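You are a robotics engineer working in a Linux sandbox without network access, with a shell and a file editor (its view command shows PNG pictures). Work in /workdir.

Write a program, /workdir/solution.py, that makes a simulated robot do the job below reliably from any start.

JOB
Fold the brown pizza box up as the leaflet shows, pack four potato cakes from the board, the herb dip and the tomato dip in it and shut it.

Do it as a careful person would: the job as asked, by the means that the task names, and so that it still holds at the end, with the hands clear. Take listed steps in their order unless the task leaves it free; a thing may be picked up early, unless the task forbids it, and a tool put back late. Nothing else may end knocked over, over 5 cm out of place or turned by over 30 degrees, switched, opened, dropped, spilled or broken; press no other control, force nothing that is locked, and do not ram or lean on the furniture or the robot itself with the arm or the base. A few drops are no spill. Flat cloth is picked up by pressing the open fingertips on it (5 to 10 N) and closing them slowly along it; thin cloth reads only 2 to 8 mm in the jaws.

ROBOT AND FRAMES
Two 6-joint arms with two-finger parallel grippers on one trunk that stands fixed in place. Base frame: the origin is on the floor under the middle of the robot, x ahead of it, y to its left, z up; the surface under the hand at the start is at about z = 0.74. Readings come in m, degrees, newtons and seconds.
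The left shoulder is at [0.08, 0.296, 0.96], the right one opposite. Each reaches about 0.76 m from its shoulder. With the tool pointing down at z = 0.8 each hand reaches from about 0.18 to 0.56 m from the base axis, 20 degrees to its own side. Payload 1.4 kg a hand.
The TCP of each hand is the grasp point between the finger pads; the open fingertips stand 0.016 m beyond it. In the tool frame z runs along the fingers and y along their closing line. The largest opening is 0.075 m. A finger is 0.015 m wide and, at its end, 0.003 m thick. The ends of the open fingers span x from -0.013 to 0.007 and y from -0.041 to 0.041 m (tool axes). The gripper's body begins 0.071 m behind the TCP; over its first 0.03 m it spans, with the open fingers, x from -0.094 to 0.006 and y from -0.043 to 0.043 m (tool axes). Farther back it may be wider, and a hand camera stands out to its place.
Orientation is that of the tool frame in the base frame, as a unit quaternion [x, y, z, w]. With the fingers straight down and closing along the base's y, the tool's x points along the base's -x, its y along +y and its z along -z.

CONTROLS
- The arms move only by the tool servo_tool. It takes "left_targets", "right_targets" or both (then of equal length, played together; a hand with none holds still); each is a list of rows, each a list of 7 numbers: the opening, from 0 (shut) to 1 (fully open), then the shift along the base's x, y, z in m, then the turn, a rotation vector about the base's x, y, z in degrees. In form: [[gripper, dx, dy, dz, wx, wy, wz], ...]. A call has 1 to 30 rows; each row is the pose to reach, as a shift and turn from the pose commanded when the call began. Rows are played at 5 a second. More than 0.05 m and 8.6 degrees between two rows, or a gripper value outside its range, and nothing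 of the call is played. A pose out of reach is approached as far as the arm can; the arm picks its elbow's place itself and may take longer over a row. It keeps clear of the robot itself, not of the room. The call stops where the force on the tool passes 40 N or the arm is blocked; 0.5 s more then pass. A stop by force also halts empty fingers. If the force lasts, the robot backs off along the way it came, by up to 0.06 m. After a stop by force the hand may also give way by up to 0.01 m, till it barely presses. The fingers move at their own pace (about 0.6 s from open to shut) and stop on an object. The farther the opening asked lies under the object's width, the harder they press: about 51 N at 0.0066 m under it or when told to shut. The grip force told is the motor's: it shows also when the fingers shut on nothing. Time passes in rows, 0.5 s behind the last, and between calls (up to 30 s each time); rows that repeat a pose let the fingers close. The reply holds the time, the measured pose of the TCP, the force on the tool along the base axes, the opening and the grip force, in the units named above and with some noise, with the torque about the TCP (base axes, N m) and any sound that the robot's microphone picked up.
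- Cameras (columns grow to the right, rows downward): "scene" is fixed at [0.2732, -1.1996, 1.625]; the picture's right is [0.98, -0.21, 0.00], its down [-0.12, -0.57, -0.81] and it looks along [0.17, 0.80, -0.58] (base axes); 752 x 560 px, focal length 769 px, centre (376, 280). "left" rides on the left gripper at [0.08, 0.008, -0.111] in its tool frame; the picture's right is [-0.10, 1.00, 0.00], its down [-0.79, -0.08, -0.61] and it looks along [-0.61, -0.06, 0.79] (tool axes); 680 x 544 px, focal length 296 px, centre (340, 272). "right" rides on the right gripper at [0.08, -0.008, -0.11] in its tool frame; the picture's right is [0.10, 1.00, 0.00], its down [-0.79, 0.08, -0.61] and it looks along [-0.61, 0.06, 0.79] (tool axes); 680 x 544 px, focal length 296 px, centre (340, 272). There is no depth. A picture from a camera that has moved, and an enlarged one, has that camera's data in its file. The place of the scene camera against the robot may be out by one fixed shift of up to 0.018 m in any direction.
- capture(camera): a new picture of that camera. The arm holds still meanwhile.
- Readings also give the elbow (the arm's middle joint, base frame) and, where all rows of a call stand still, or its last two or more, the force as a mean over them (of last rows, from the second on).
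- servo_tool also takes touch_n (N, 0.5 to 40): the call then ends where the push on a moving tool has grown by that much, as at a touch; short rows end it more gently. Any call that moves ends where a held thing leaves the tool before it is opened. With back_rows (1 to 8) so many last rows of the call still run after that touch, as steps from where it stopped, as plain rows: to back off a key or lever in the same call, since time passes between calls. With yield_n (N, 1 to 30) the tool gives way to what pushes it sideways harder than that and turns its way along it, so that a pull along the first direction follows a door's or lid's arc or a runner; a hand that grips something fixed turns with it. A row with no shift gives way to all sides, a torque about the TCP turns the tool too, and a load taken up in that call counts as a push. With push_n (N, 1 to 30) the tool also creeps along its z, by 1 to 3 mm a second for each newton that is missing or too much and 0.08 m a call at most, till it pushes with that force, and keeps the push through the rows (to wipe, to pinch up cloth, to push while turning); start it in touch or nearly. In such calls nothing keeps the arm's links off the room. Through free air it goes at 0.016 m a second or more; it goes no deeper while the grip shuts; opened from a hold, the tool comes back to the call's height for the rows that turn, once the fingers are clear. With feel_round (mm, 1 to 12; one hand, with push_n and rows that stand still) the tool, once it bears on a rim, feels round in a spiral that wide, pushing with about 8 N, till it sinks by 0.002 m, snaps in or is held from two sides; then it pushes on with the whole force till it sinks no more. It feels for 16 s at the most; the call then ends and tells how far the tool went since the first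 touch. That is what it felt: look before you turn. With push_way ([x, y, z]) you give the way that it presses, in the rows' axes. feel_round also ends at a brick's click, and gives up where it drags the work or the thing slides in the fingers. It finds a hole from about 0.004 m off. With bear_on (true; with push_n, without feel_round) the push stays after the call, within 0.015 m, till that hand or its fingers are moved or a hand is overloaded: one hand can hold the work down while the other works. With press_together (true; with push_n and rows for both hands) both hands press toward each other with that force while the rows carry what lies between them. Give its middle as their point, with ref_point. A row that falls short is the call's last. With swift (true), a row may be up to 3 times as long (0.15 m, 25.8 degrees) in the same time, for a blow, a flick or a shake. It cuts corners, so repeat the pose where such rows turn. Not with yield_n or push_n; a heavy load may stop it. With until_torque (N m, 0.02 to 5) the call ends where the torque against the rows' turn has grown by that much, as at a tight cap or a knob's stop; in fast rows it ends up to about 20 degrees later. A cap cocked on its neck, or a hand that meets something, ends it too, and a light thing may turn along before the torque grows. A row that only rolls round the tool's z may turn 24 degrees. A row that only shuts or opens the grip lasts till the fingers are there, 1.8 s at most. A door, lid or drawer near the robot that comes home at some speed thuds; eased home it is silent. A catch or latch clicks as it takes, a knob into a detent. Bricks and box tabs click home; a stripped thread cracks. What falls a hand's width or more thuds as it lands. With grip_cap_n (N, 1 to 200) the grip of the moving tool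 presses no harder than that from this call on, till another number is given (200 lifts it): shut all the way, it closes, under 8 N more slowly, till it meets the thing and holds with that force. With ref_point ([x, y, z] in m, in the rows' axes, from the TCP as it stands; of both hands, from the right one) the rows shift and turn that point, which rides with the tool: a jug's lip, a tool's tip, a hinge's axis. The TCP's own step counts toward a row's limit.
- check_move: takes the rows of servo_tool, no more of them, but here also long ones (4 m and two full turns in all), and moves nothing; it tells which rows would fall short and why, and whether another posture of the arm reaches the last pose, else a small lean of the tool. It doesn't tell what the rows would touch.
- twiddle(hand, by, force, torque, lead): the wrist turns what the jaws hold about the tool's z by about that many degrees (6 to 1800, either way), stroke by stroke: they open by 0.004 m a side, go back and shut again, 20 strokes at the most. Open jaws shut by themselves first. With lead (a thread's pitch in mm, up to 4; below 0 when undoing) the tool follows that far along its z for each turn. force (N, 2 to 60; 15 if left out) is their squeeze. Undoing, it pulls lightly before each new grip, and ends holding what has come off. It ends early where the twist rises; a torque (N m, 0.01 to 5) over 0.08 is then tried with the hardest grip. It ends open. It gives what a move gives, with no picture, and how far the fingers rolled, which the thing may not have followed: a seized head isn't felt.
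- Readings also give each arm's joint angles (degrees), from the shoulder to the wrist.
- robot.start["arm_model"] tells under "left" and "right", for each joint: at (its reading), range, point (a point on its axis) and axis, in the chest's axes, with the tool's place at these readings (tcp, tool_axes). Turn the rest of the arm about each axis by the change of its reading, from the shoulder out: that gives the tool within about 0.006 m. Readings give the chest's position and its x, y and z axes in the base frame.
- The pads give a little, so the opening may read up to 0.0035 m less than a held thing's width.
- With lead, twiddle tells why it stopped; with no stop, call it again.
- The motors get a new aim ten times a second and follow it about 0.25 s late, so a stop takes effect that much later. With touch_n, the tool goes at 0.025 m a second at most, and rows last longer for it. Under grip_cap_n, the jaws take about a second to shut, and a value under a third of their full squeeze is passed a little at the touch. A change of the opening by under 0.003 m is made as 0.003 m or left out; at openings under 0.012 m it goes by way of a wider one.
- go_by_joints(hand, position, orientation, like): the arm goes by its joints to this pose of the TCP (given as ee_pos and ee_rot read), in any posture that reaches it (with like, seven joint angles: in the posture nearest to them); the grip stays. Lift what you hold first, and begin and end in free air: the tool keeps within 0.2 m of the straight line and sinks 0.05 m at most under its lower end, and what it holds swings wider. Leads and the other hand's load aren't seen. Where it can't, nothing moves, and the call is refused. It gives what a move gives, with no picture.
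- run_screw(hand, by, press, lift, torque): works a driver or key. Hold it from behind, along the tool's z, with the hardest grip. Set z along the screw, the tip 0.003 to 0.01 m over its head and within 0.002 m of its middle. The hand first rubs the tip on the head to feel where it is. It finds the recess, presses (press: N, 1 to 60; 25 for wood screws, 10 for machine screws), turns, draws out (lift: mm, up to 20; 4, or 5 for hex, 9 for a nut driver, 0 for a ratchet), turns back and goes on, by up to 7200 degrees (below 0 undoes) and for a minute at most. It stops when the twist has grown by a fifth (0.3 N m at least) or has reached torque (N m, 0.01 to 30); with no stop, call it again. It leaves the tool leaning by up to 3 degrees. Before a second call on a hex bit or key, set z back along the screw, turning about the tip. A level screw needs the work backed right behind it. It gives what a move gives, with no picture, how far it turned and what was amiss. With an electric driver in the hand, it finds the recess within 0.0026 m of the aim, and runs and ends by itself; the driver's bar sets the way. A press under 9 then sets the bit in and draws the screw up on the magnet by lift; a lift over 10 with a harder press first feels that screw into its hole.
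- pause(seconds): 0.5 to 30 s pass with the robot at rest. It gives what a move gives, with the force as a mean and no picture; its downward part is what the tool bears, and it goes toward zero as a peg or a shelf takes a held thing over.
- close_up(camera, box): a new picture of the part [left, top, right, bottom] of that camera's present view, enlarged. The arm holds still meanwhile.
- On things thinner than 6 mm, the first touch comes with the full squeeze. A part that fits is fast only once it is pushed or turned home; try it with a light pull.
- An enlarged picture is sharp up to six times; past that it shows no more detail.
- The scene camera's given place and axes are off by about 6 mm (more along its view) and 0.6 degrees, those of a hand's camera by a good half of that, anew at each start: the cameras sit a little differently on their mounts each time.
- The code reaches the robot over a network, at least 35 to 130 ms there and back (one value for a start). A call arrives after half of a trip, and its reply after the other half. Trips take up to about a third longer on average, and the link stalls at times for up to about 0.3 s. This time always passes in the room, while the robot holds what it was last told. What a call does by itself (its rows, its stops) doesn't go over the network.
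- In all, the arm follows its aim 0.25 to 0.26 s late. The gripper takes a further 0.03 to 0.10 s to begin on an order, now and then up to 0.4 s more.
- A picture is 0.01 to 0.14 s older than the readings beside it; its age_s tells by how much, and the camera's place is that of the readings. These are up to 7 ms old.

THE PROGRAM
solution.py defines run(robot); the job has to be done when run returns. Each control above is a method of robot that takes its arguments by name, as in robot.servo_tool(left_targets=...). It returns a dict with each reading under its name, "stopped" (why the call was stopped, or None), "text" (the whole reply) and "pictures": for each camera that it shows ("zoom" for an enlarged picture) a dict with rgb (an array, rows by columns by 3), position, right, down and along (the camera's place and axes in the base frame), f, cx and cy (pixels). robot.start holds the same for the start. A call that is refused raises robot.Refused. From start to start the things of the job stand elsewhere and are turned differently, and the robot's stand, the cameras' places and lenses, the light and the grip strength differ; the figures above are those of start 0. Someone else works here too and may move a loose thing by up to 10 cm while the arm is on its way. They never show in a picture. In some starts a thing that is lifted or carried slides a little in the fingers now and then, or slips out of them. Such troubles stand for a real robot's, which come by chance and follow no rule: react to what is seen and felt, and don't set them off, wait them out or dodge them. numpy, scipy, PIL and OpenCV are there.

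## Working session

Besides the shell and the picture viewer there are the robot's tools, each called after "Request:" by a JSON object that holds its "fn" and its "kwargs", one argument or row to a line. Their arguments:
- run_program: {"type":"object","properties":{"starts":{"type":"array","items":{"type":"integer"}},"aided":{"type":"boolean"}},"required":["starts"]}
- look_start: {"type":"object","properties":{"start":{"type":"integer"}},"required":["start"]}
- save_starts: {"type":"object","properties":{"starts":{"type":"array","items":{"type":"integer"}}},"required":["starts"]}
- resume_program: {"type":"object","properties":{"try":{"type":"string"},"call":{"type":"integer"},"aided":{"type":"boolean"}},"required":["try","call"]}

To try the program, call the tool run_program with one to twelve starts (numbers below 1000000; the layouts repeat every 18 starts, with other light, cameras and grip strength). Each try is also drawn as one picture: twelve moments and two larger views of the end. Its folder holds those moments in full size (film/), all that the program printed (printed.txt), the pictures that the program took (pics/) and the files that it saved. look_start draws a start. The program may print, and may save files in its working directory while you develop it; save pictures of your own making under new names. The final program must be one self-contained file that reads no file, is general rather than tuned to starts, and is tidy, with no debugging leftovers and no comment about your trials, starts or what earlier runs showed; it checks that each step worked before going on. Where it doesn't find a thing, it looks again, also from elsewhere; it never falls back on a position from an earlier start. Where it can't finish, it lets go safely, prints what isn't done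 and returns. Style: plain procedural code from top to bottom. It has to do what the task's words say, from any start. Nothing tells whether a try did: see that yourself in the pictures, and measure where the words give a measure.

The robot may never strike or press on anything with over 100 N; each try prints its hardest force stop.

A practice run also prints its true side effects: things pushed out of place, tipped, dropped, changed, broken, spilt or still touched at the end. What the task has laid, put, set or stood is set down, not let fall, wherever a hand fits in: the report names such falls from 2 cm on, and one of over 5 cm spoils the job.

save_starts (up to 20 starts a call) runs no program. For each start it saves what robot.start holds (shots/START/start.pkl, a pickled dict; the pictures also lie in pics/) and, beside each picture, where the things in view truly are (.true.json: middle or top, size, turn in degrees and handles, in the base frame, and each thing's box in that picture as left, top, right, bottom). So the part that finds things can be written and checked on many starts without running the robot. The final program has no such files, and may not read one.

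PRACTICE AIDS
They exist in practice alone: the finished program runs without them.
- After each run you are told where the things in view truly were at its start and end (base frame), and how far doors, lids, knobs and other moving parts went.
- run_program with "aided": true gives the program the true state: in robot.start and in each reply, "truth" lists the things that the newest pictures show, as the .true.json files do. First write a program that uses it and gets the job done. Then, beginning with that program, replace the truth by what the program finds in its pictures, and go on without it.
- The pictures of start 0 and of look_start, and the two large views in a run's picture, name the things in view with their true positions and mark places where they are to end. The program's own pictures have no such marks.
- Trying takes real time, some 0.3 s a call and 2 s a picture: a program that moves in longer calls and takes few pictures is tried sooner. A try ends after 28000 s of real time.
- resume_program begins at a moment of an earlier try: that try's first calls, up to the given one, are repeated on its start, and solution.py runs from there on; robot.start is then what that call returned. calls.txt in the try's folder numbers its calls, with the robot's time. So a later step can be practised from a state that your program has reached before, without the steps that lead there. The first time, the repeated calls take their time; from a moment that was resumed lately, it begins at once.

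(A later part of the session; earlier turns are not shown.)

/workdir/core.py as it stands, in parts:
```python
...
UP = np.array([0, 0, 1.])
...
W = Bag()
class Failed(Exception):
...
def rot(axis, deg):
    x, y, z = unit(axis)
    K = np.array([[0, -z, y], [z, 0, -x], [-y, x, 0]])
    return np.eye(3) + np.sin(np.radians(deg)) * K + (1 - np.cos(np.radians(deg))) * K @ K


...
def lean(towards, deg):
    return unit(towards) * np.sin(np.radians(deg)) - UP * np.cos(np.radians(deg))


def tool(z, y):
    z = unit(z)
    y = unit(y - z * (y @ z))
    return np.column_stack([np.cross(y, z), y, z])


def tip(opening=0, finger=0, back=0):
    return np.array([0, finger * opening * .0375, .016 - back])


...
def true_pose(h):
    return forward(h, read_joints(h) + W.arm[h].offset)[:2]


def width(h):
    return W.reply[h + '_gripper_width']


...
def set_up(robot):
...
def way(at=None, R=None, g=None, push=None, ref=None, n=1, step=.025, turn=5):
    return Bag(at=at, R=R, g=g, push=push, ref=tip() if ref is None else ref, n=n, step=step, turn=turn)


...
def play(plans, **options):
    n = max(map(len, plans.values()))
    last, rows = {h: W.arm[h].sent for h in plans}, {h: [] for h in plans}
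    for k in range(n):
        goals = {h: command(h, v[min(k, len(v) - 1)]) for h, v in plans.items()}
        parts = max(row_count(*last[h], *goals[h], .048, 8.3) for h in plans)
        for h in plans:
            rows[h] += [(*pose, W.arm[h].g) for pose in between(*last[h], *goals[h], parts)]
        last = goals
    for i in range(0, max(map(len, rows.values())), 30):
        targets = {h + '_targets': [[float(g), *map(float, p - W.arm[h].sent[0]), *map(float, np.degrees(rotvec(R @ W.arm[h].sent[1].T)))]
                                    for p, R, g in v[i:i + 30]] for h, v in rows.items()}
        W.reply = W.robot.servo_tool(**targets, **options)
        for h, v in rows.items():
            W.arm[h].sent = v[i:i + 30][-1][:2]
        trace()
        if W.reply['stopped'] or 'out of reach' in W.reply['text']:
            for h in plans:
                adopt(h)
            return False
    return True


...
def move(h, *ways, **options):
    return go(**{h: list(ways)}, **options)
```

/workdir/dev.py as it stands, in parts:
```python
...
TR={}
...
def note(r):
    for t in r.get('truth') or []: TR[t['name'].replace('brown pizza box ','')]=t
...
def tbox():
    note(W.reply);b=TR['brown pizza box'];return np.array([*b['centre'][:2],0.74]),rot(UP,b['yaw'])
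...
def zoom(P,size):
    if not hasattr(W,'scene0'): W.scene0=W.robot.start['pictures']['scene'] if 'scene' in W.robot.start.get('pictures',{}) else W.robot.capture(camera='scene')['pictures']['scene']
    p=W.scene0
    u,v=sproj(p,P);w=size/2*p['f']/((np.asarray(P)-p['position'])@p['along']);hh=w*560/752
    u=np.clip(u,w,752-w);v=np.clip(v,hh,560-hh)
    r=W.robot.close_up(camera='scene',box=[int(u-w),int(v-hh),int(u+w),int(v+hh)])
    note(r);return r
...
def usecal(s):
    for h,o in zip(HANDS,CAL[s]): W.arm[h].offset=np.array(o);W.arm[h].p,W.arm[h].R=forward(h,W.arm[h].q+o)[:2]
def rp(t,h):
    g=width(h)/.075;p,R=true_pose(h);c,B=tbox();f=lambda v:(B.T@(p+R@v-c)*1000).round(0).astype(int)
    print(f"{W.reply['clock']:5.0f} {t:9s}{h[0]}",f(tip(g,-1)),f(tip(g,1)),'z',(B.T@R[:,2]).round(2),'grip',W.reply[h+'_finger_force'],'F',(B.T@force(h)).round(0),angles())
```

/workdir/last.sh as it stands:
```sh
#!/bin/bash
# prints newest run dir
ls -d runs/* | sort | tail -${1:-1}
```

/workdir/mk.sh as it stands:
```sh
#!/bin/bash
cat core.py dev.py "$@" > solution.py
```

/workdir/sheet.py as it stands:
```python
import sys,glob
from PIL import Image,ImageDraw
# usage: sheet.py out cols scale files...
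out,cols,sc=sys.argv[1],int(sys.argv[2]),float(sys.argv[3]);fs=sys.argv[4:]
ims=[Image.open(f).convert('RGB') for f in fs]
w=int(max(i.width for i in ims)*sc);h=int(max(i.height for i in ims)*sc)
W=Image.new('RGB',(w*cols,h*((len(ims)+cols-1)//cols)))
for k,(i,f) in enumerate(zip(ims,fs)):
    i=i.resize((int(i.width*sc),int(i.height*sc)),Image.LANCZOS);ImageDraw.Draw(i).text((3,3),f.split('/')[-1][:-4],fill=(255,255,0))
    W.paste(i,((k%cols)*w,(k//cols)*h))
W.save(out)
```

View /workdir/v/s.png

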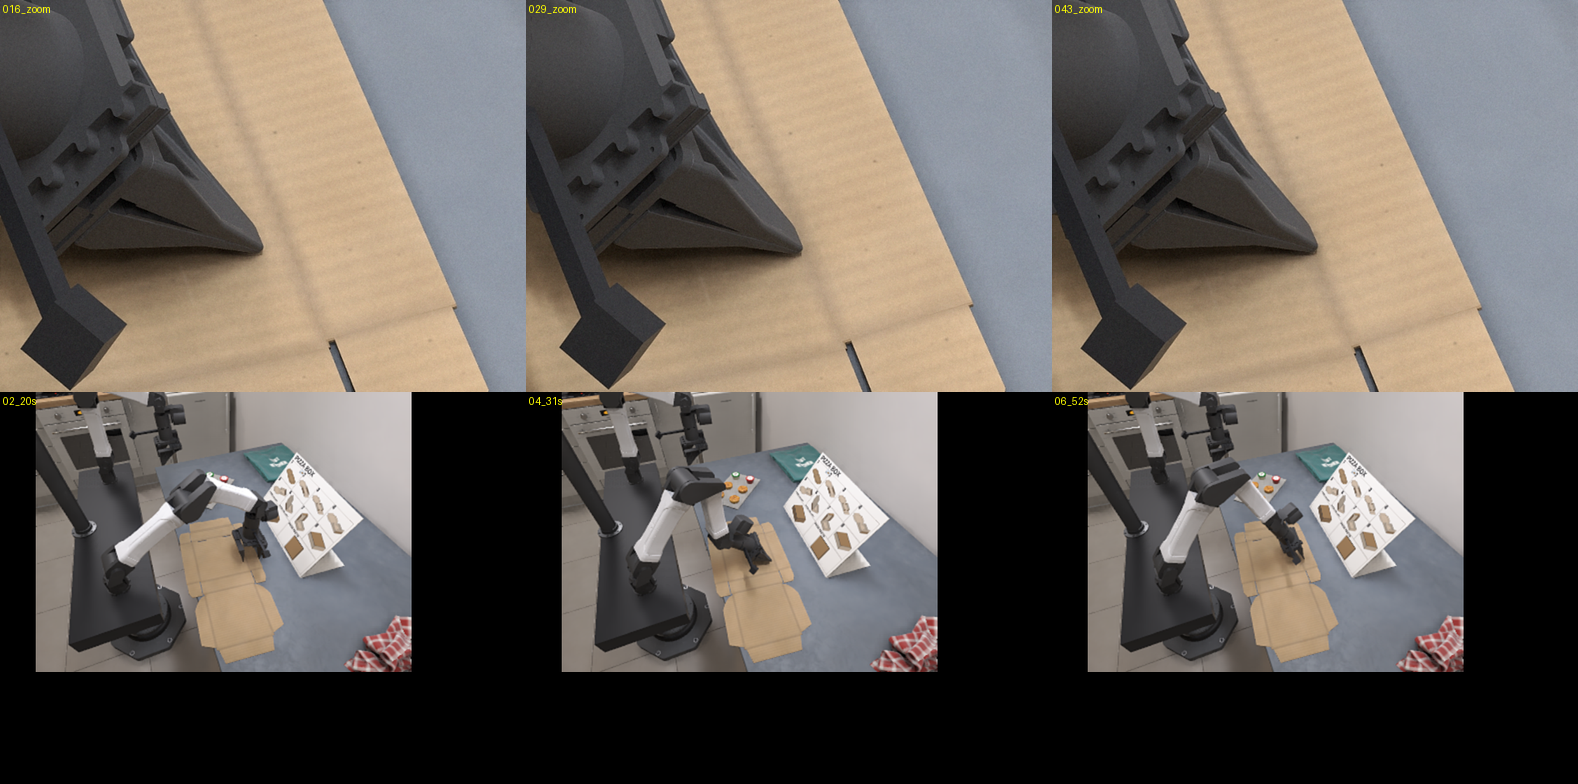

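```bash
cd /workdir; cat > e2.py <<'E'
def run(robot):
    set_up(robot);usecal(3);note(robot.start);c,B=tbox();h='right'
    P=lambda x,y,z: c+B@np.array([x,y,z])
    L=.0511;d=.017;y=-.03
    for k,(a,cap) in enumerate(((14,8),(18,7),(20,6),(20,6))):
        c,B=tbox();X,Y=B[:,0],B[:,1];th=np.radians(TR['right side']['now'])
        if th>.85: break
        R=tool(lean(-X,1),X);w=d+L*np.cos(th);g0=min(1,(w+.012)/.075);inn=tip(g0,-1)
        I=P(.0965-d,y,.003)
        move(h,way(I+UP*.035,R,g0,ref=inn),way(I+UP*.01,ref=inn),way(n=2),way(I,ref=inn,n=2),way(I,push=-20*UP,ref=inn,n=3),way(I,ref=inn,n=1));rp('down',h)
        move(h,way(I,g=0,ref=tip(w/.075,-1),n=2),way(n=4),grip_cap_n=cap);rp('close',h)
        w=width(h);d2=w-L*np.cos(th);e=L*np.sin(th)
        for bs in (np.arange(2,a/2+.1,2),np.arange(a/2+1,a+.1,1.5)):
            ways=[]
            for b in bs:
                f=np.radians(b);t=f+np.arcsin((e+d2*np.sin(f))/L);w=d2*np.cos(f)+L*np.cos(t-f)
                ways.append(way(I,rot(-Y,b)@R,ref=tip(w/.075,-1)))
            move(h,*ways,way(I,ref=ways[-1].ref));rp(f'rot{b:.0f}>{np.degrees(t):.0f}',h)
        g=min(1,width(h)/.075+.3)
        move(h,way(I,g=g,ref=tip(g,-1),n=3),way(push=0*UP,n=2),way(I+UP*.01,R,ref=tip(g,-1)),way(n=1));rp('free',h)
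    zoom(P(.1,y,.02),.2)
    c,B=tbox();X,Y=B[:,0],B[:,1];R=tool(-UP,X);I=P(.0935,y,.003)
    move(h,way(I+UP*.01,R,.75,ref=tip(.75,-1)),way(n=2),way(I,ref=tip(.75,-1),push=-6*UP,n=2));rp('down',h)
    move(h,*[way(I,g=g,ref=tip(g,-1)) for g in np.linspace(.7,.04,12)],way(g=0,n=4),grip_cap_n=25);rp('shut',h)
    C=P(.0965,y,.0015)
    for a in(0,15,25,35):
        move(h,way(P(.0965,y,.005),R,g=0,push=-2*UP,n=5))
        move(h,way(C,rot(-Y,a)@R,ref=tip(0,0,-.0035),turn=3),way(n=2));rp(f'over{a}',h)
        if a==35: zoom(P(.1,y,.02),.2)
        move(h,way(C,rot(-Y,a-18)@R,ref=tip(0,0,-.0035),turn=3),way(P(.0965,y,.008),g=.5,push=0*UP,n=4),way(n=2));rp('free',h)
    move(h,way(P(.0965,y,.1)),way(n=2));rp('up',h)
    W.reply=robot.pause(seconds=30);rp('wait',h);zoom(P(0.1,y,0.02),0.3)
E
./mk.sh e2.py
```

```text
(no output)
```

Request:
{"fn": "run_program", "kwargs": {
  "starts": [3],
  "aided": true
}}

```text
start 3: the program ran to its end; ended at 114 s after 39 calls; force stops 0; side effects: none; picture: runs/015_start3/film.png
truly, at the start (base frame, m): brown pizza box middle [0.457, -0.194, 0.741], turned 170.0 degrees; potato cake middle [0.482, 0.121, 0.758], turned -156.0 degrees; brown pizza box inside top [0.457, -0.195, 0.743], turned 170.0 degrees; potato cake middle [0.421, 0.182, 0.758], turned 134.0 degrees; potato cake middle [0.485, 0.241, 0.758], turned -86.0 degrees; potato cake middle [0.546, 0.181, 0.758], turned -16.0 degrees; herb dip middle [0.55, 0.305, 0.761], turned -46.0 degrees; tomato dip middle [0.609, 0.243, 0.761], turned -46.0 degrees; brown pizza box right front ear middle [0.359, -0.047, 0.741], turned to -0.0 degrees (shut 90.0, open 0.0); brown pizza box right side middle [0.337, -0.173, 0.741], turned to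 0.0 degrees (shut 90.0, open 0.0); brown pizza box front wall middle [0.479, -0.068, 0.741], turned to -0.0 degrees (shut 90.0, open 0.0); brown pizza box wall top middle [0.484, -0.04, 0.741], turned to -0.0 degrees (shut 90.0, open 0.0); board middle [0.516, 0.213, 0.744], turned -46.0 degrees; brown pizza box inner wall middle [0.489, -0.012, 0.741], turned to 0.0 degrees (shut 90.0, open 0.0); brown pizza box right back ear middle [0.315, -0.298, 0.741], turned to 0.0 degrees (shut 90.0, open 0.0); brown pizza box back wall middle [0.436, -0.319, 0.741], turned to -0.0 degrees (shut 90.0, open 0.0)
truly, at the end (base frame, m): brown pizza box middle [0.439, -0.192, 0.741], turned 174.0 degrees; potato cake middle [0.482, 0.121, 0.758], turned -156.0 degrees; brown pizza box inside top [0.439, -0.194, 0.743], turned 174.0 degrees; potato cake middle [0.421, 0.182, 0.758], turned 134.0 degrees; potato cake middle [0.485, 0.241, 0.758], turned -86.0 degrees; potato cake middle [0.546, 0.181, 0.758], turned -16.0 degrees; herb dip middle [0.55, 0.305, 0.761], turned -46.0 degrees; tomato dip middle [0.609, 0.243, 0.761], turned -46.0 degrees; brown pizza box right side middle [0.318, -0.179, 0.744], turned to 5.0 degrees (shut 90.0, open 0.0); brown pizza box right front ear middle [0.332, -0.052, 0.744], turned to 0.0 degrees (shut 90.0, open 0.0); brown pizza box front wall middle [0.453, -0.065, 0.742], turned to 0.0 degrees (shut 90.0, open 0.0); brown pizza box wall top middle [0.456, -0.037, 0.742], turned to -0.0 degrees (shut 90.0, open 0.0); brown pizza box inner wall middle [0.459, -0.009, 0.742], turned to 0.0 degrees (shut 90.0, open 0.0); brown pizza box right back ear middle [0.305, -0.305, 0.744], turned to 0.0 degrees (shut 90.0, open 0.0); brown pizza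 box back wall middle [0.426, -0.319, 0.741], turned to 0.0 degrees (shut 90.0, open 0.0); brown pizza box left side middle [0.561, -0.205, 0.742], turned to 0.1 degrees (shut 90.0, open 0.0)
truly, parts that move: brown pizza box right front ear turns from 90 (shut) to 0 (open) degrees: -0 at the start, -0 to -0 on the way, 0 at the end; brown pizza box right side turns from 90 (shut) to 0 (open) degrees: 0 at the start, 0 to 24.7 on the way, 5 at the end; brown pizza box front wall turns from 90 (shut) to 0 (open) degrees: -0 at the start, -0 to 0.1 on the way, 0 at the end; brown pizza box wall top turns from 90 (shut) to 0 (open) degrees: -0 at the start, -0 to -0 on the way, -0 at the end; brown pizza box inner wall turns from 90 (shut) to 0 (open) degrees: 0 at the start, 0 to 0 on the way, 0 at the end; brown pizza box right back ear turns from 90 (shut) to 0 (open) degrees: 0 at the start, 0 to 0 on the way, 0 at the end; brown pizza box back wall turns from 90 (shut) to 0 (open) degrees: -0 at the start, -0 to 0.3 on the way, 0 at the end; brown pizza box left side turns from 90 (shut) to 0 (open) degrees: -0 at the start, -0 to 0.1 on the way, 0.1 at the end
 -25  -1] z [-0.01  0.02 -1.  ] grip 10.0 F [ 5.  1. 18.] [450, -189, 741] 171 t0 
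   30 rot10>12 r [ 83 -25   0] [143 -25  10] z [ 0.17  0.03 -0.99] grip 7.0 F [ 4.  1. 19.] [450, -189, 741] 171 t0 rs=13
   33 rot20>24 r [ 83 -26   1] [124 -25  15] z [ 0.33  0.01 -0.95] grip 0.1 F [ 3.  4. 11.] [448, -188, 741] 171 t0 rs=2
   36 free     r [ 78 -27  12] [144 -27  12] z [-0.01  0.   -1.  ] grip 0.0 F [-4. -3. -2.] [448, -188, 741] 171 t0 rs=2
   38 down     r [ 86 -26  -1] [161 -26  -1] z [-0.    0.01 -1.  ] grip 0.0 F [ 1. -1. 21.] [448, -188, 741] 171 t0 rs=2
   40 close    r [ 84 -26  -1] [145 -26  -1] z [-0.01  0.02 -1.  ] grip 7.0 F [ 5.  2. 19.] [448, -188, 741] 171 t0 rs=2
   43 rot10>14 r [ 88 -26   0] [144 -26  10] z [ 0.18  0.02 -0.98] grip 11.7 F [ 3.  1. 19.] [448, -188, 741] 171 t0 rs=15
   45 rot20>26 r [ 91 -27   1] [140 -27  19] z [ 0.35  0.02 -0.94] grip 4.4 F [ 4.  1. 19.] [448, -188, 741] 171 t0 rs=25
   48 free     r [ 84 -28  12] [157 -28  12] z [-0.01  0.   -1.  ] grip 0.1 F [-4. -3. -3.] [449, -188, 741] 171 t0 rs=6
   49 down     r [100 -29   1] [157 -29   2] z [ 0.02  0.   -1.  ] grip 0.0 F [-1. -1. 10.] [449, -188, 741] 171 t0 rs=4
   53 shut     r [113 -28   1] [113 -28   1] z [ 0.05  0.   -1.  ] grip 40.7 F [4. 1. 7.] [455, -188, 743] 171 t1 rs=1
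   56 over0    r [113 -28   3] [113 -28   3] z [ 0.04 -0.   -1.  ] grip 40.5 F [-2. -2. -0.] [455, -188, 741] 171 t0 rs=3
   59 free     r [ 76 -28  16] [112 -29   5] z [-0.31  0.01 -0.95] grip 0.0 F [-0. -1. -1.] [449, -185, 741] 172 t0 rs=4
   63 over15   r [ 92 -31   3] [ 92 -31   3] z [ 0.25 -0.01 -0.97] grip 18.2 F [5. 3. 1.] [449, -185, 741] 172 t0 rs=5
   66 free     r [ 64 -31  11] [102 -33   9] z [-0.05  0.   -1.  ] grip 0.1 F [-1. -0. -3.] [438, -183, 741] 174 t0 rs=5
   70 over25   r [ 78 -33   3] [ 78 -33   3] z [ 0.41 -0.03 -0.91] grip 30.1 F [6. 3. 2.] [438, -183, 741] 174 t0 rs=5
   74 free     r [ 75 -28   3] [112 -30   9] z [ 0.14  0.01 -0.99] grip 0.2 F [-3. -1. -2.] [439, -186, 741] 174 t0 rs=5
   78 over35   r [ 80 -38   4] [ 80 -38   4] z [ 0.55 -0.05 -0.83] grip 31.0 F [7. 2. 3.] [440, -187, 741] 174 t0 rs=5
   82 free     r [ 79 -34   4] [115 -37  16] z [ 0.33  0.   -0.95] grip 0.0 F [-4. -3. -2.] [439, -192, 741] 174 t0 rs=5
   83 up       r [ 67 -42  96] [103 -44 107] z [ 0.29 -0.02 -0.96] grip 0.0 F [ 0.  1. -3.] [439, -192, 741] 174 t0 rs=5
  114 wait     r [ 66 -43  98] [102 -45 109] z [ 0.28 -0.02 -0.96] grip 0.1 F [-0. -1. -2.] [439, -192, 741] 174 t0 rs=5
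```

```bash
cd /workdir; head -22 $(./last.sh)/printed.txt
```

```text
    6 down     r [ 85 -27  -1] [160 -27  -1] z [ 0.    0.01 -1.  ] grip 0.1 F [ 3. -2. 23.] [457, -194, 741] 170 t0 
    8 close    r [ 85 -27   0] [144 -27  -1] z [-0.    0.02 -1.  ] grip 17.3 F [ 3.  1. 19.] [456, -193, 741] 170 t0 
    9 rot6>7   r [ 85 -27   0] [144 -27   6] z [ 0.11  0.02 -0.99] grip 10.1 F [ 4. -0. 20.] [456, -193, 741] 170 t0 rs=8
   11 rot14>16 r [ 85 -29   0] [119 -30   8] z [ 0.22  0.   -0.97] grip 0.0 F [ 0.  2. 18.] [454, -192, 741] 171 t0 
   13 free     r [ 78 -28  12] [135 -30  12] z [-0.01  0.   -1.  ] grip 0.0 F [-3. -3. -1.] [454, -192, 741] 171 t0 
   16 down     r [ 85 -25  -1] [160 -25  -1] z [-0.    0.02 -1.  ] grip 0.1 F [-1. -0. 21.] [454, -192, 741] 171 t0 
   18 close    r [ 82 -24   0] [144 -24  -1] z [-0.01  0.03 -1.  ] grip 9.2 F [ 5.  2. 20.] [452, -191, 741] 171 t0 
   19 rot8>10  r [ 83 -24   0] [143 -24   8] z [ 0.14  0.03 -0.99] grip 6.9 F [ 4.  2. 20.] [452, -191, 741] 171 t0 rs=11
   22 rot18>21 r [ 83 -24   1] [126 -24  14] z [ 0.29  0.02 -0.96] grip 0.2 F [ 2.  2. 19.] [451, -190, 741] 171 t0 
   24 free     r [ 79 -27  12] [147 -27  12] z [-0.01  0.   -1.  ] grip 0.0 F [-4. -3. -2.] [451, -190, 741] 171 t0 
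   27 down     r [ 85 -26  -1] [160 -27  -1] z [-0.01  0.01 -1.  ] grip 0.1 F [ 1.  1. 22.] [451, -190, 741] 171 t0 
   29 close    r [ 83 -25   0] [145 -25  -1] z [-0.01  0.02 -1.  ] grip 10.0 F [ 5.  1. 18.] [450, -189, 741] 171 t0 
   30 rot10>12 r [ 83 -25   0] [143 -25  10] z [ 0.17  0.03 -0.99] grip 7.0 F [ 4.  1. 19.] [450, -189, 741] 171 t0 rs=13
   33 rot20>24 r [ 83 -26   1] [124 -25  15] z [ 0.33  0.01 -0.95] grip 0.1 F [ 3.  4. 11.] [448, -188, 741] 171 t0 rs=2
   36 free     r [ 78 -27  12] [144 -27  12] z [-0.01  0.   -1.  ] grip 0.0 F [-4. -3. -2.] [448, -188, 741] 171 t0 rs=2
   38 down     r [ 86 -26  -1] [161 -26  -1] z [-0.    0.01 -1.  ] grip 0.0 F [ 1. -1. 21.] [448, -188, 741] 171 t0 rs=2
   40 close    r [ 84 -26  -1] [145 -26  -1] z [-0.01  0.02 -1.  ] grip 7.0 F [ 5.  2. 19.] [448, -188, 741] 171 t0 rs=2
   43 rot10>14 r [ 88 -26   0] [144 -26  10] z [ 0.18  0.02 -0.98] grip 11.7 F [ 3.  1. 19.] [448, -188, 741] 171 t0 rs=15
   45 rot20>26 r [ 91 -27   1] [140 -27  19] z [ 0.35  0.02 -0.94] grip 4.4 F [ 4.  1. 19.] [448, -188, 741] 171 t0 rs=25
   48 free     r [ 84 -28  12] [157 -28  12] z [-0.01  0.   -1.  ] grip 0.1 F [-4. -3. -3.] [449, -188, 741] 171 t0 rs=6
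   49 down     r [100 -29   1] [157 -29   2] z [ 0.02  0.   -1.  ] grip 0.0 F [-1. -1. 10.] [449, -188, 741] 171 t0 rs=4
   53 shut     r [113 -28   1] [113 -28   1] z [ 0.05  0.   -1.  ] grip 40.7 F [4. 1. 7.] [455, -188, 743] 171 t1 rs=1
```

```bash
cd /workdir; cat > e3.py <<'E'
def run(robot):
    set_up(robot);usecal(3);note(robot.start);c,B=tbox();h='right'
    P=lambda x,y,z: c+B@np.array([x,y,z]);X,Y=B[:,0],B[:,1]
    R=tool(-UP,X)
    move(h,way(P(0.03,0.05,0.08),R,1),way(P(0.03,0.05,0.012)),way(P(0.03,0.05,0.003),n=2),way(push=-10*UP,n=3));rp('press',h)
    c2,B2=np.array([.375,-.22,.74]),rot(UP,180)
    for k in range(3):
        c,B=tbox();a=W.arm[h];Q=B2@B.T;t=a.p+a.R@tip()
        move(h,way(t+(c2+Q@(t-c)-t)*.9,Q@a.R,step=.01,turn=2),way(n=2));rp('drag',h)
    t,R=true_pose(h)
    move(h,way(t+R@tip(),tool(-UP,R[:,1]),push=0*UP,n=3),way(t+UP*.03),way(n=2));rp('up',h)
    L=.0511;d=.015;y=.0
    c,B=tbox();X,Y=B[:,0],B[:,1]
    R=tool(-UP,X);I=P(.0965-d,y,.003);inn=tip(1,-1)
    move(h,way(I+UP*.035,rot(-Y,-15)@R,1,ref=inn),way(I+UP*.01,ref=inn),way(n=2),way(I,ref=inn,n=2),way(I,push=-16*UP,ref=inn,n=3),way(I,ref=inn,n=1));rp('down',h)
    move(h,way(I,g=0,ref=tip(.064/.075,-1),n=2),way(n=4),grip_cap_n=8);rp('close',h)
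    w=width(h);d2=w/np.cos(np.radians(15))-L;e=(d2+L)*np.sin(np.radians(15))
    for bs in (np.arange(-13,1,2),np.arange(2,15,2),np.arange(16,33,2)):
        ways=[]
        for b in bs:
            f=np.radians(b);t=f+np.arcsin((e+d2*np.sin(f))/L);w=d2*np.cos(f)+L*np.cos(t-f)
            ways.append(way(I,rot(-Y,b)@R,ref=tip(w/.075,-1)))
        move(h,*ways,way(I,ref=ways[-1].ref));rp(f'rot{b:.0f}>{np.degrees(t):.0f}',h)
    zoom(P(.1,y,.02),.2)
    g=min(1,width(h)/.075+.35)
    move(h,way(I,g=g,ref=tip(g,-1),n=3),way(push=0*UP,n=2),way(I+UP*.01,R,ref=tip(g,-1)),way(n=1));rp('free',h)
    zoom(P(.1,y,.02),.2)
E
./mk.sh e3.py
```

```text
(no output)
```

Request:
{"fn": "run_program", "kwargs": {
  "starts": [3],
  "aided": true
}}

```text
start 3: the program ran to its end; ended at 28 s after 13 calls; force stops 1, the hardest at 40 N; side effects: none; picture: runs/016_start3/film.png
truly, at the start (base frame, m): brown pizza box middle [0.457, -0.194, 0.741], turned 170.0 degrees; potato cake middle [0.482, 0.121, 0.758], turned -156.0 degrees; brown pizza box inside top [0.457, -0.195, 0.743], turned 170.0 degrees; potato cake middle [0.421, 0.182, 0.758], turned 134.0 degrees; potato cake middle [0.485, 0.241, 0.758], turned -86.0 degrees; potato cake middle [0.546, 0.181, 0.758], turned -16.0 degrees; herb dip middle [0.55, 0.305, 0.761], turned -46.0 degrees; tomato dip middle [0.609, 0.243, 0.761], turned -46.0 degrees; brown pizza box right front ear middle [0.359, -0.047, 0.741], turned to -0.0 degrees (shut 90.0, open 0.0); brown pizza box right side middle [0.337, -0.173, 0.741], turned to 0.0 degrees (shut 90.0, open 0.0); brown pizza box front wall middle [0.479, -0.068, 0.741], turned to -0.0 degrees (shut 90.0, open 0.0); brown pizza box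 wall top middle [0.484, -0.04, 0.741], turned to -0.0 degrees (shut 90.0, open 0.0); board middle [0.516, 0.213, 0.744], turned -46.0 degrees; brown pizza box inner wall middle [0.489, -0.012, 0.741], turned to 0.0 degrees (shut 90.0, open 0.0); brown pizza box right back ear middle [0.315, -0.298, 0.741], turned to 0.0 degrees (shut 90.0, open 0.0); brown pizza box back wall middle [0.436, -0.319, 0.741], turned to -0.0 degrees (shut 90.0, open 0.0)
truly, at the end (base frame, m): brown pizza box middle [0.387, -0.228, 0.741], turned 177.0 degrees; potato cake middle [0.482, 0.121, 0.758], turned -156.0 degrees; brown pizza box inside top [0.387, -0.23, 0.743], turned 177.0 degrees; potato cake middle [0.421, 0.182, 0.758], turned 134.0 degrees; potato cake middle [0.485, 0.241, 0.758], turned -86.0 degrees; potato cake middle [0.546, 0.181, 0.758], turned -16.0 degrees; herb dip middle [0.55, 0.305, 0.761], turned -46.0 degrees; tomato dip middle [0.609, 0.243, 0.761], turned -46.0 degrees; brown pizza box right side middle [0.265, -0.221, 0.745], turned to 7.2 degrees (shut 90.0, open 0.0); brown pizza box right back ear middle [0.257, -0.347, 0.745], turned to 0.1 degrees (shut 90.0, open 0.0); brown pizza box right front ear middle [0.273, -0.094, 0.745], turned to 0.0 degrees (shut 90.0, open 0.0); brown pizza box back wall middle [0.379, -0.355, 0.742], turned to 0.1 degrees (shut 90.0, open 0.0); brown pizza box front wall middle [0.394, -0.101, 0.742], turned to 0.1 degrees (shut 90.0, open 0.0); brown pizza box wall top middle [0.396, -0.072, 0.742], turned to 0.0 degrees (shut 90.0, open 0.0); brown pizza box inner wall middle [0.398, -0.044, 0.742], turned to 0.0 degrees (shut 90.0, open 0.0); brown pizza box left side middle [0.509, -0.236, 0.742], turned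 to 0.2 degrees (shut 90.0, open 0.0)
truly, parts that move: brown pizza box right front ear turns from 90 (shut) to 0 (open) degrees: -0 at the start, -0 to -0 on the way, 0 at the end; brown pizza box right side turns from 90 (shut) to 0 (open) degrees: 0 at the start, 0 to 16 on the way, 7.2 at the end; brown pizza box front wall turns from 90 (shut) to 0 (open) degrees: -0 at the start, -0 to 0.1 on the way, 0.1 at the end; brown pizza box wall top turns from 90 (shut) to 0 (open) degrees: -0 at the start, -0 to -0 on the way, 0 at the end; brown pizza box inner wall turns from 90 (shut) to 0 (open) degrees: 0 at the start, 0 to 0 on the way, 0 at the end; brown pizza box right back ear turns from 90 (shut) to 0 (open) degrees: 0 at the start, 0 to 0.1 on the way, 0.1 at the end; brown pizza box back wall turns from 90 (shut) to 0 (open) degrees: -0 at the start, -0 to 0.1 on the way, 0.1 at the end; brown pizza box left side turns from 90 (shut) to 0 (open) degrees: 0 at the start, 0 to 0.2 on the way, 0.2 at the end
    5 press    r [-3 51  0] [71 52  0] z [ 0.01  0.   -1.  ] grip 0.1 F [ 1. -2. 14.] [457, -194, 741] 170 t0 
    8 drag     r [ 8 47  6] [82 57  1] z [-0.06 -0.05 -1.  ] grip 0.0 F [-5. -4.  5.] [421, -211, 741] 173 t0 
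   10 drag     r [19 47  6] [93 61  2] z [-0.05 -0.03 -1.  ] grip 0.1 F [-3. -5.  5.] [389, -224, 741] 176 t0 
   11 drag     r [22 42  5] [94 61  1] z [-0.05 -0.03 -1.  ] grip 0.1 F [-4. -3.  4.] [381, -226, 741] 177 t0 
   13 up       r [18 40 55] [91 59 53] z [-0.02 -0.01 -1.  ] grip 0.0 F [-0. -1. -3.] [381, -227, 741] 177 t0 
EXTRA ["right hand out of reach, approached as far as the arm can: row 13 (row 13: the arm would meet the robot's body; short by 0.013 m and 3.0 degrees)"]
   16 down     r [88  4  0] [161   4 -18] z [-0.24  0.01 -0.97] grip 0.0 F [ 2. -0. 11.] [381, -227, 741] 177 t0 
   18 close    r [88  4  0] [143   5 -13] z [-0.23  0.04 -0.97] grip 10.6 F [ 5. -0. 13.] [381, -227, 741] 177 t0 
   20 rot-1>16 r [88  5  0] [143   4   1] z [ 0.01  0.02 -1.  ] grip 5.8 F [ 4. -1. 12.] [382, -227, 741] 177 t0 rs=16
EXTRA ['stopped in row 7 (right hand): the force on the tool passed its limit at 40 N (the readings are from after the stop); the commanded pose is now the measured one']
   22 rot14>33 r [97  3  2] [145   3  11] z [ 0.2   0.02 -0.98] grip 2.0 F [-2. -2.  2.] [386, -228, 741] 177 t0 rs=14
   25 rot32>53 r [103   1  13] [114   1  19] z [ 0.52  0.01 -0.86] grip 0.0 F [4. 1. 1.] [387, -228, 741] 176 t0 rs=7
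   28 free     r [90  1 12] [128   1  12] z [-0.01 -0.   -1.  ] grip 0.1 F [-3. -1. -2.] [387, -228, 741] 177 t0 rs=7
```

```bash
cd /workdir; d=$(./last.sh); ls $d/film; cat $d/calls.txt | cut -c1-150; python3 sheet.py v/s.png 3 0.7 $d/pics/*zoom.png $d/film/{07,08,09,10}*.png
```

```text
00_0s.png
01_5s.png
02_5s.png
03_11s.png
04_11s.png
05_16s.png
06_16s.png
07_22s.png
08_22s.png
09_28s.png
10_28s.png
11_28s.png
1 5.4 s servo_tool
2 8.0 s servo_tool
3 9.7 s servo_tool
4 11.3 s servo_tool
5 13.2 s servo_tool
6 16.4 s servo_tool
7 18.2 s servo_tool
8 20.3 s servo_tool
9 22.2 s servo_tool
10 24.7 s servo_tool
11 24.8 s close_up
12 28.0 s servo_tool
13 28.0 s close_up
```

View /workdir/v/s.png

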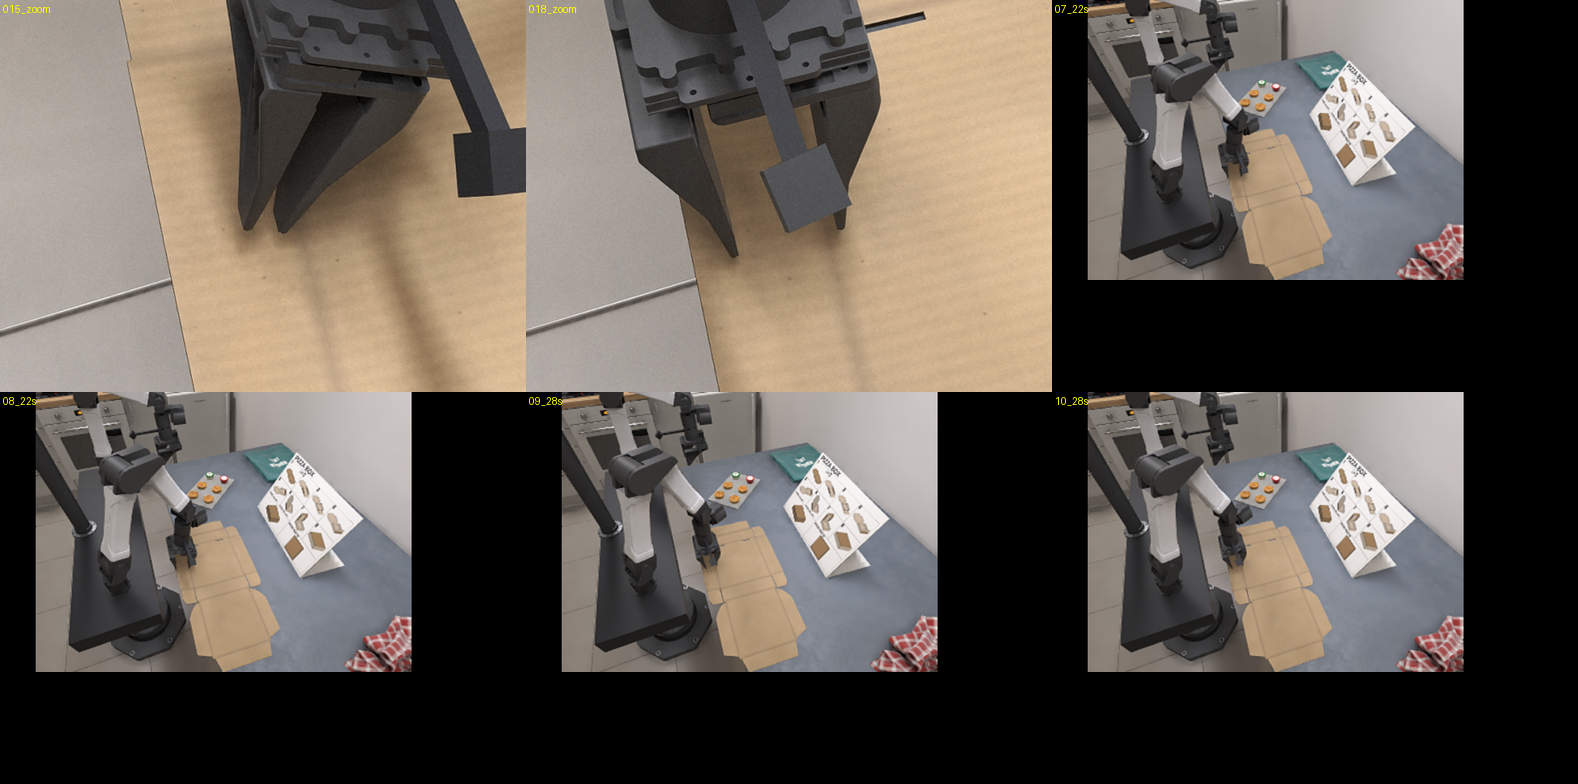

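```bash
cd /workdir; python3 - <<'E'
s=open('core.py').read()
s=s.replace("""        W.reply = W.robot.servo_tool(**targets, **options)
""","""        verdict = W.robot.check_move(**targets)['text']
        if 'short' in verdict:
            raise Failed('a move is out of reach: ' + verdict)
        W.reply = W.robot.servo_tool(**targets, **options)
""")
open('core.py','w').write(s)
s=open('e3.py').read()
s=s.replace("[.375,-.22,.74]","[.39,-.22,.74]").replace("rot(-Y,-15)","rot(-Y,-8)").replace("np.radians(15)","np.radians(8)").replace("np.arange(-13,1,2),np.arange(2,15,2),np.arange(16,33,2)","np.arange(-6,1,2),np.arange(2,9,2),np.arange(10,17,2),np.arange(18,25,2),np.arange(26,33,2),np.arange(34,41,2)").replace("grip_cap_n=8","grip_cap_n=9").replace("d=.015","d=.012")
s=s.replace("    move(h,way(P(0.03,0.05,0.08)","    print(robot.check_move(right_targets=[[1,0,0,0.01,0,0,0]])['text']);print(robot.check_move(right_targets=[[1,0,0,0.01,0,0,0],[1,0.5,0,0.01,0,0,0]])['text'])\n    move(h,way(P(0.03,0.05,0.08)")
open('e3.py','w').write(s)
E
./mk.sh e3.py
```

```text
(no output)
```

Request:
{"fn": "run_program", "kwargs": {
  "starts": [3],
  "aided": true
}}

```text
start 3: the program ran to its end; ended at 33 s after 32 calls; force stops 0; side effects: none; picture: runs/017_start3/film.png
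truly, at the start (base frame, m): brown pizza box middle [0.457, -0.194, 0.741], turned 170.0 degrees; potato cake middle [0.482, 0.121, 0.758], turned -156.0 degrees; brown pizza box inside top [0.457, -0.195, 0.743], turned 170.0 degrees; potato cake middle [0.421, 0.182, 0.758], turned 134.0 degrees; potato cake middle [0.485, 0.241, 0.758], turned -86.0 degrees; potato cake middle [0.546, 0.181, 0.758], turned -16.0 degrees; herb dip middle [0.55, 0.305, 0.761], turned -46.0 degrees; tomato dip middle [0.609, 0.243, 0.761], turned -46.0 degrees; brown pizza box right front ear middle [0.359, -0.047, 0.741], turned to -0.0 degrees (shut 90.0, open 0.0); brown pizza box right side middle [0.337, -0.173, 0.741], turned to 0.0 degrees (shut 90.0, open 0.0); brown pizza box front wall middle [0.479, -0.068, 0.741], turned to -0.0 degrees (shut 90.0, open 0.0); brown pizza box wall top middle [0.484, -0.04, 0.741], turned to -0.0 degrees (shut 90.0, open 0.0); board middle [0.516, 0.213, 0.744], turned -46.0 degrees; brown pizza box inner wall middle [0.489, -0.012, 0.741], turned to 0.0 degrees (shut 90.0, open 0.0); brown pizza box right back ear middle [0.315, -0.298, 0.741], turned to 0.0 degrees (shut 90.0, open 0.0); brown pizza box back wall middle [0.436, -0.319, 0.741], turned to -0.0 degrees (shut 90.0, open 0.0)
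truly, at the end (base frame, m): brown pizza box middle [0.4, -0.225, 0.741], turned 176.0 degrees; potato cake middle [0.482, 0.121, 0.758], turned -156.0 degrees; brown pizza box inside top [0.4, -0.227, 0.743], turned 176.0 degrees; potato cake middle [0.421, 0.182, 0.758], turned 134.0 degrees; potato cake middle [0.485, 0.241, 0.758], turned -86.0 degrees; potato cake middle [0.546, 0.181, 0.758], turned -16.0 degrees; herb dip middle [0.55, 0.305, 0.761], turned -46.0 degrees; tomato dip middle [0.609, 0.243, 0.761], turned -46.0 degrees; brown pizza box right side middle [0.278, -0.216, 0.745], turned to 8.4 degrees (shut 90.0, open 0.0); brown pizza box right back ear middle [0.269, -0.342, 0.745], turned to 0.1 degrees (shut 90.0, open 0.0); brown pizza box right front ear middle [0.288, -0.089, 0.745], turned to 0.0 degrees (shut 90.0, open 0.0); brown pizza box back wall middle [0.391, -0.352, 0.742], turned to 0.0 degrees (shut 90.0, open 0.0); brown pizza box front wall middle [0.409, -0.098, 0.742], turned to 0.0 degrees (shut 90.0, open 0.0); brown pizza box wall top middle [0.411, -0.069, 0.742], turned to 0.0 degrees (shut 90.0, open 0.0); brown pizza box inner wall middle [0.414, -0.041, 0.742], turned to 0.0 degrees (shut 90.0, open 0.0); brown pizza box left side middle [0.522, -0.234, 0.742], turned to 0.0 degrees (shut 90.0, open 0.0)
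truly, parts that move: brown pizza box right front ear turns from 90 (shut) to 0 (open) degrees: -0 at the start, -0 to -0 on the way, 0 at the end; brown pizza box right side turns from 90 (shut) to 0 (open) degrees: 0 at the start, 0 to 22 on the way, 8.4 at the end; brown pizza box front wall turns from 90 (shut) to 0 (open) degrees: -0 at the start, -0 to -0 on the way, 0 at the end; brown pizza box wall top turns from 90 (shut) to 0 (open) degrees: -0 at the start, -0 to -0 on the way, 0 at the end; brown pizza box inner wall turns from 90 (shut) to 0 (open) degrees: 0 at the start, 0 to 0 on the way, 0 at the end; brown pizza box right back ear turns from 90 (shut) to 0 (open) degrees: 0 at the start, 0 to 0.1 on the way, 0.1 at the end; brown pizza box back wall turns from 90 (shut) to 0 (open) degrees: -0 at the start, -0 to 0.1 on the way, 0 at the end; brown pizza box left side turns from 90 (shut) to 0 (open) degrees: 0 at the start, 0 to 0 on the way, 0 at the end
every row is in reach
right hand would fall short: row 2 (row 2: joint 4 at its end (1 is at the shoulder); short by 0.43 m and 0.0 degrees; no clear posture reaches the last pose from here)
    6 press    r [-3 51  0] [72 51  0] z [ 0.01  0.   -1.  ] grip 0.1 F [ 2. -1. 12.] [457, -194, 741] 170 t0 
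    8 drag     r [ 5 45  7] [79 54  1] z [-0.07 -0.05 -1.  ] grip 0.0 F [-5. -4.  6.] [432, -210, 741] 173 t0 
   10 drag     r [14 44  6] [87 60  2] z [-0.05 -0.04 -1.  ] grip 0.1 F [-4. -5.  6.] [403, -225, 741] 175 t0 
   11 drag     r [17 38  6] [88 59  1] z [-0.05 -0.05 -1.  ] grip 0.1 F [-4. -3.  6.] [397, -228, 741] 176 t0 
   13 up       r [12 37 55] [84 58 53] z [-0.01 -0.   -1.  ] grip 0.0 F [-1. -1. -3.] [397, -228, 741] 176 t0 
   17 down     r [93  5  0] [167   5  -9] z [-0.12  0.02 -0.99] grip 0.0 F [ 1.  1. 18.] [397, -228, 741] 176 t0 
   19 close    r [92  5  0] [145   5  -7] z [-0.12  0.03 -0.99] grip 12.4 F [ 3.  1. 15.] [395, -227, 741] 176 t0 
   20 rot0>9   r [92  5  0] [145   5   2] z [ 0.03  0.02 -1.  ] grip 10.6 F [ 3. -0. 16.] [395, -227, 741] 176 t0 rs=10
   22 rot8>17  r [91  5  1] [143   5  10] z [ 0.17  0.02 -0.99] grip 9.1 F [ 5. -0. 16.] [395, -227, 741] 176 t0 rs=19
   23 rot16>26 r [91  5  1] [141   5  17] z [ 0.31  0.02 -0.95] grip 7.8 F [ 5.  1. 15.] [395, -227, 741] 176 t0 rs=22
   26 rot24>34 r [95  3  1] [128   3  17] z [ 0.43  0.01 -0.9 ] grip 0.1 F [ 3.  1. 12.] [396, -227, 741] 176 t0 rs=8
   27 rot32>42 r [95  3  2] [102   3   6] z [ 0.51 -0.01 -0.86] grip 0.1 F [ 3.  1. 10.] [393, -224, 741] 176 t0 rs=8
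   29 rot40>51 r [95  1  2] [95  1  2] z [ 0.62 -0.02 -0.79] grip 0.0 F [6. 2. 8.] [392, -224, 741] 177 t0 rs=8
   32 free     r [89  3 14] [115   3  14] z [ 0.01 -0.   -1.  ] grip 0.0 F [-4. -2. -1.] [400, -225, 741] 176 t0 rs=8
```

```bash
cd /workdir; cat > e2.py <<'E'
def run(robot):
    set_up(robot);usecal(3);note(robot.start);c,B=tbox();h='right'
    P=lambda x,y,z: c+B@np.array([x,y,z])
    L=.0511;d=.014;y=.02
    for k,(a,cap) in enumerate(((26,16),(26,15),(26,14))):
        c,B=tbox();X,Y=B[:,0],B[:,1];th=np.radians(TR['right side']['now'])
        if th>.85: break
        R=tool(lean(-X,2.5),X);w=d+L*np.cos(th);g0=min(1,(w+.012)/.075);inn=tip(g0,-1)
        I=P(.0965-d,y,.003)
        move(h,way(I+UP*.035,R,g0,ref=inn),way(I+UP*.01,ref=inn),way(n=2),way(I,ref=inn,n=2),way(I,push=-22*UP,ref=inn,n=3),way(I,ref=inn,n=1));rp('down',h)
        move(h,way(I,g=0,ref=tip(w/.075,-1),n=2,push=-22*UP-5*X),way(n=4),grip_cap_n=cap);rp('close',h)
        w=width(h);d2=w-L*np.cos(th);e=L*np.sin(th)
        for bs in (np.arange(2,11,2),np.arange(12,21,2),np.arange(22,a+3,2)):
            ways=[]
            for b in bs:
                f=np.radians(b);t=f+np.arcsin((e+d2*np.sin(f))/L);w=d2*np.cos(f)+L*np.cos(t-f)
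                ways.append(way(I,rot(-Y,b)@R,ref=tip(w/.075,-1)))
            move(h,*ways,way(I,ref=ways[-1].ref));rp(f'rot{b:.0f}>{np.degrees(t):.0f}',h)
        g=min(1,width(h)/.075+.3)
        move(h,way(I,g=g,ref=tip(g,-1),n=3,push=-12*UP),way(push=0*UP,n=2),way(I+UP*.01,R,ref=tip(g,-1)),way(n=1));rp('free',h)
    zoom(P(.1,y,.02),.2)
E
./mk.sh e2.py
```

```text
(no output)
```

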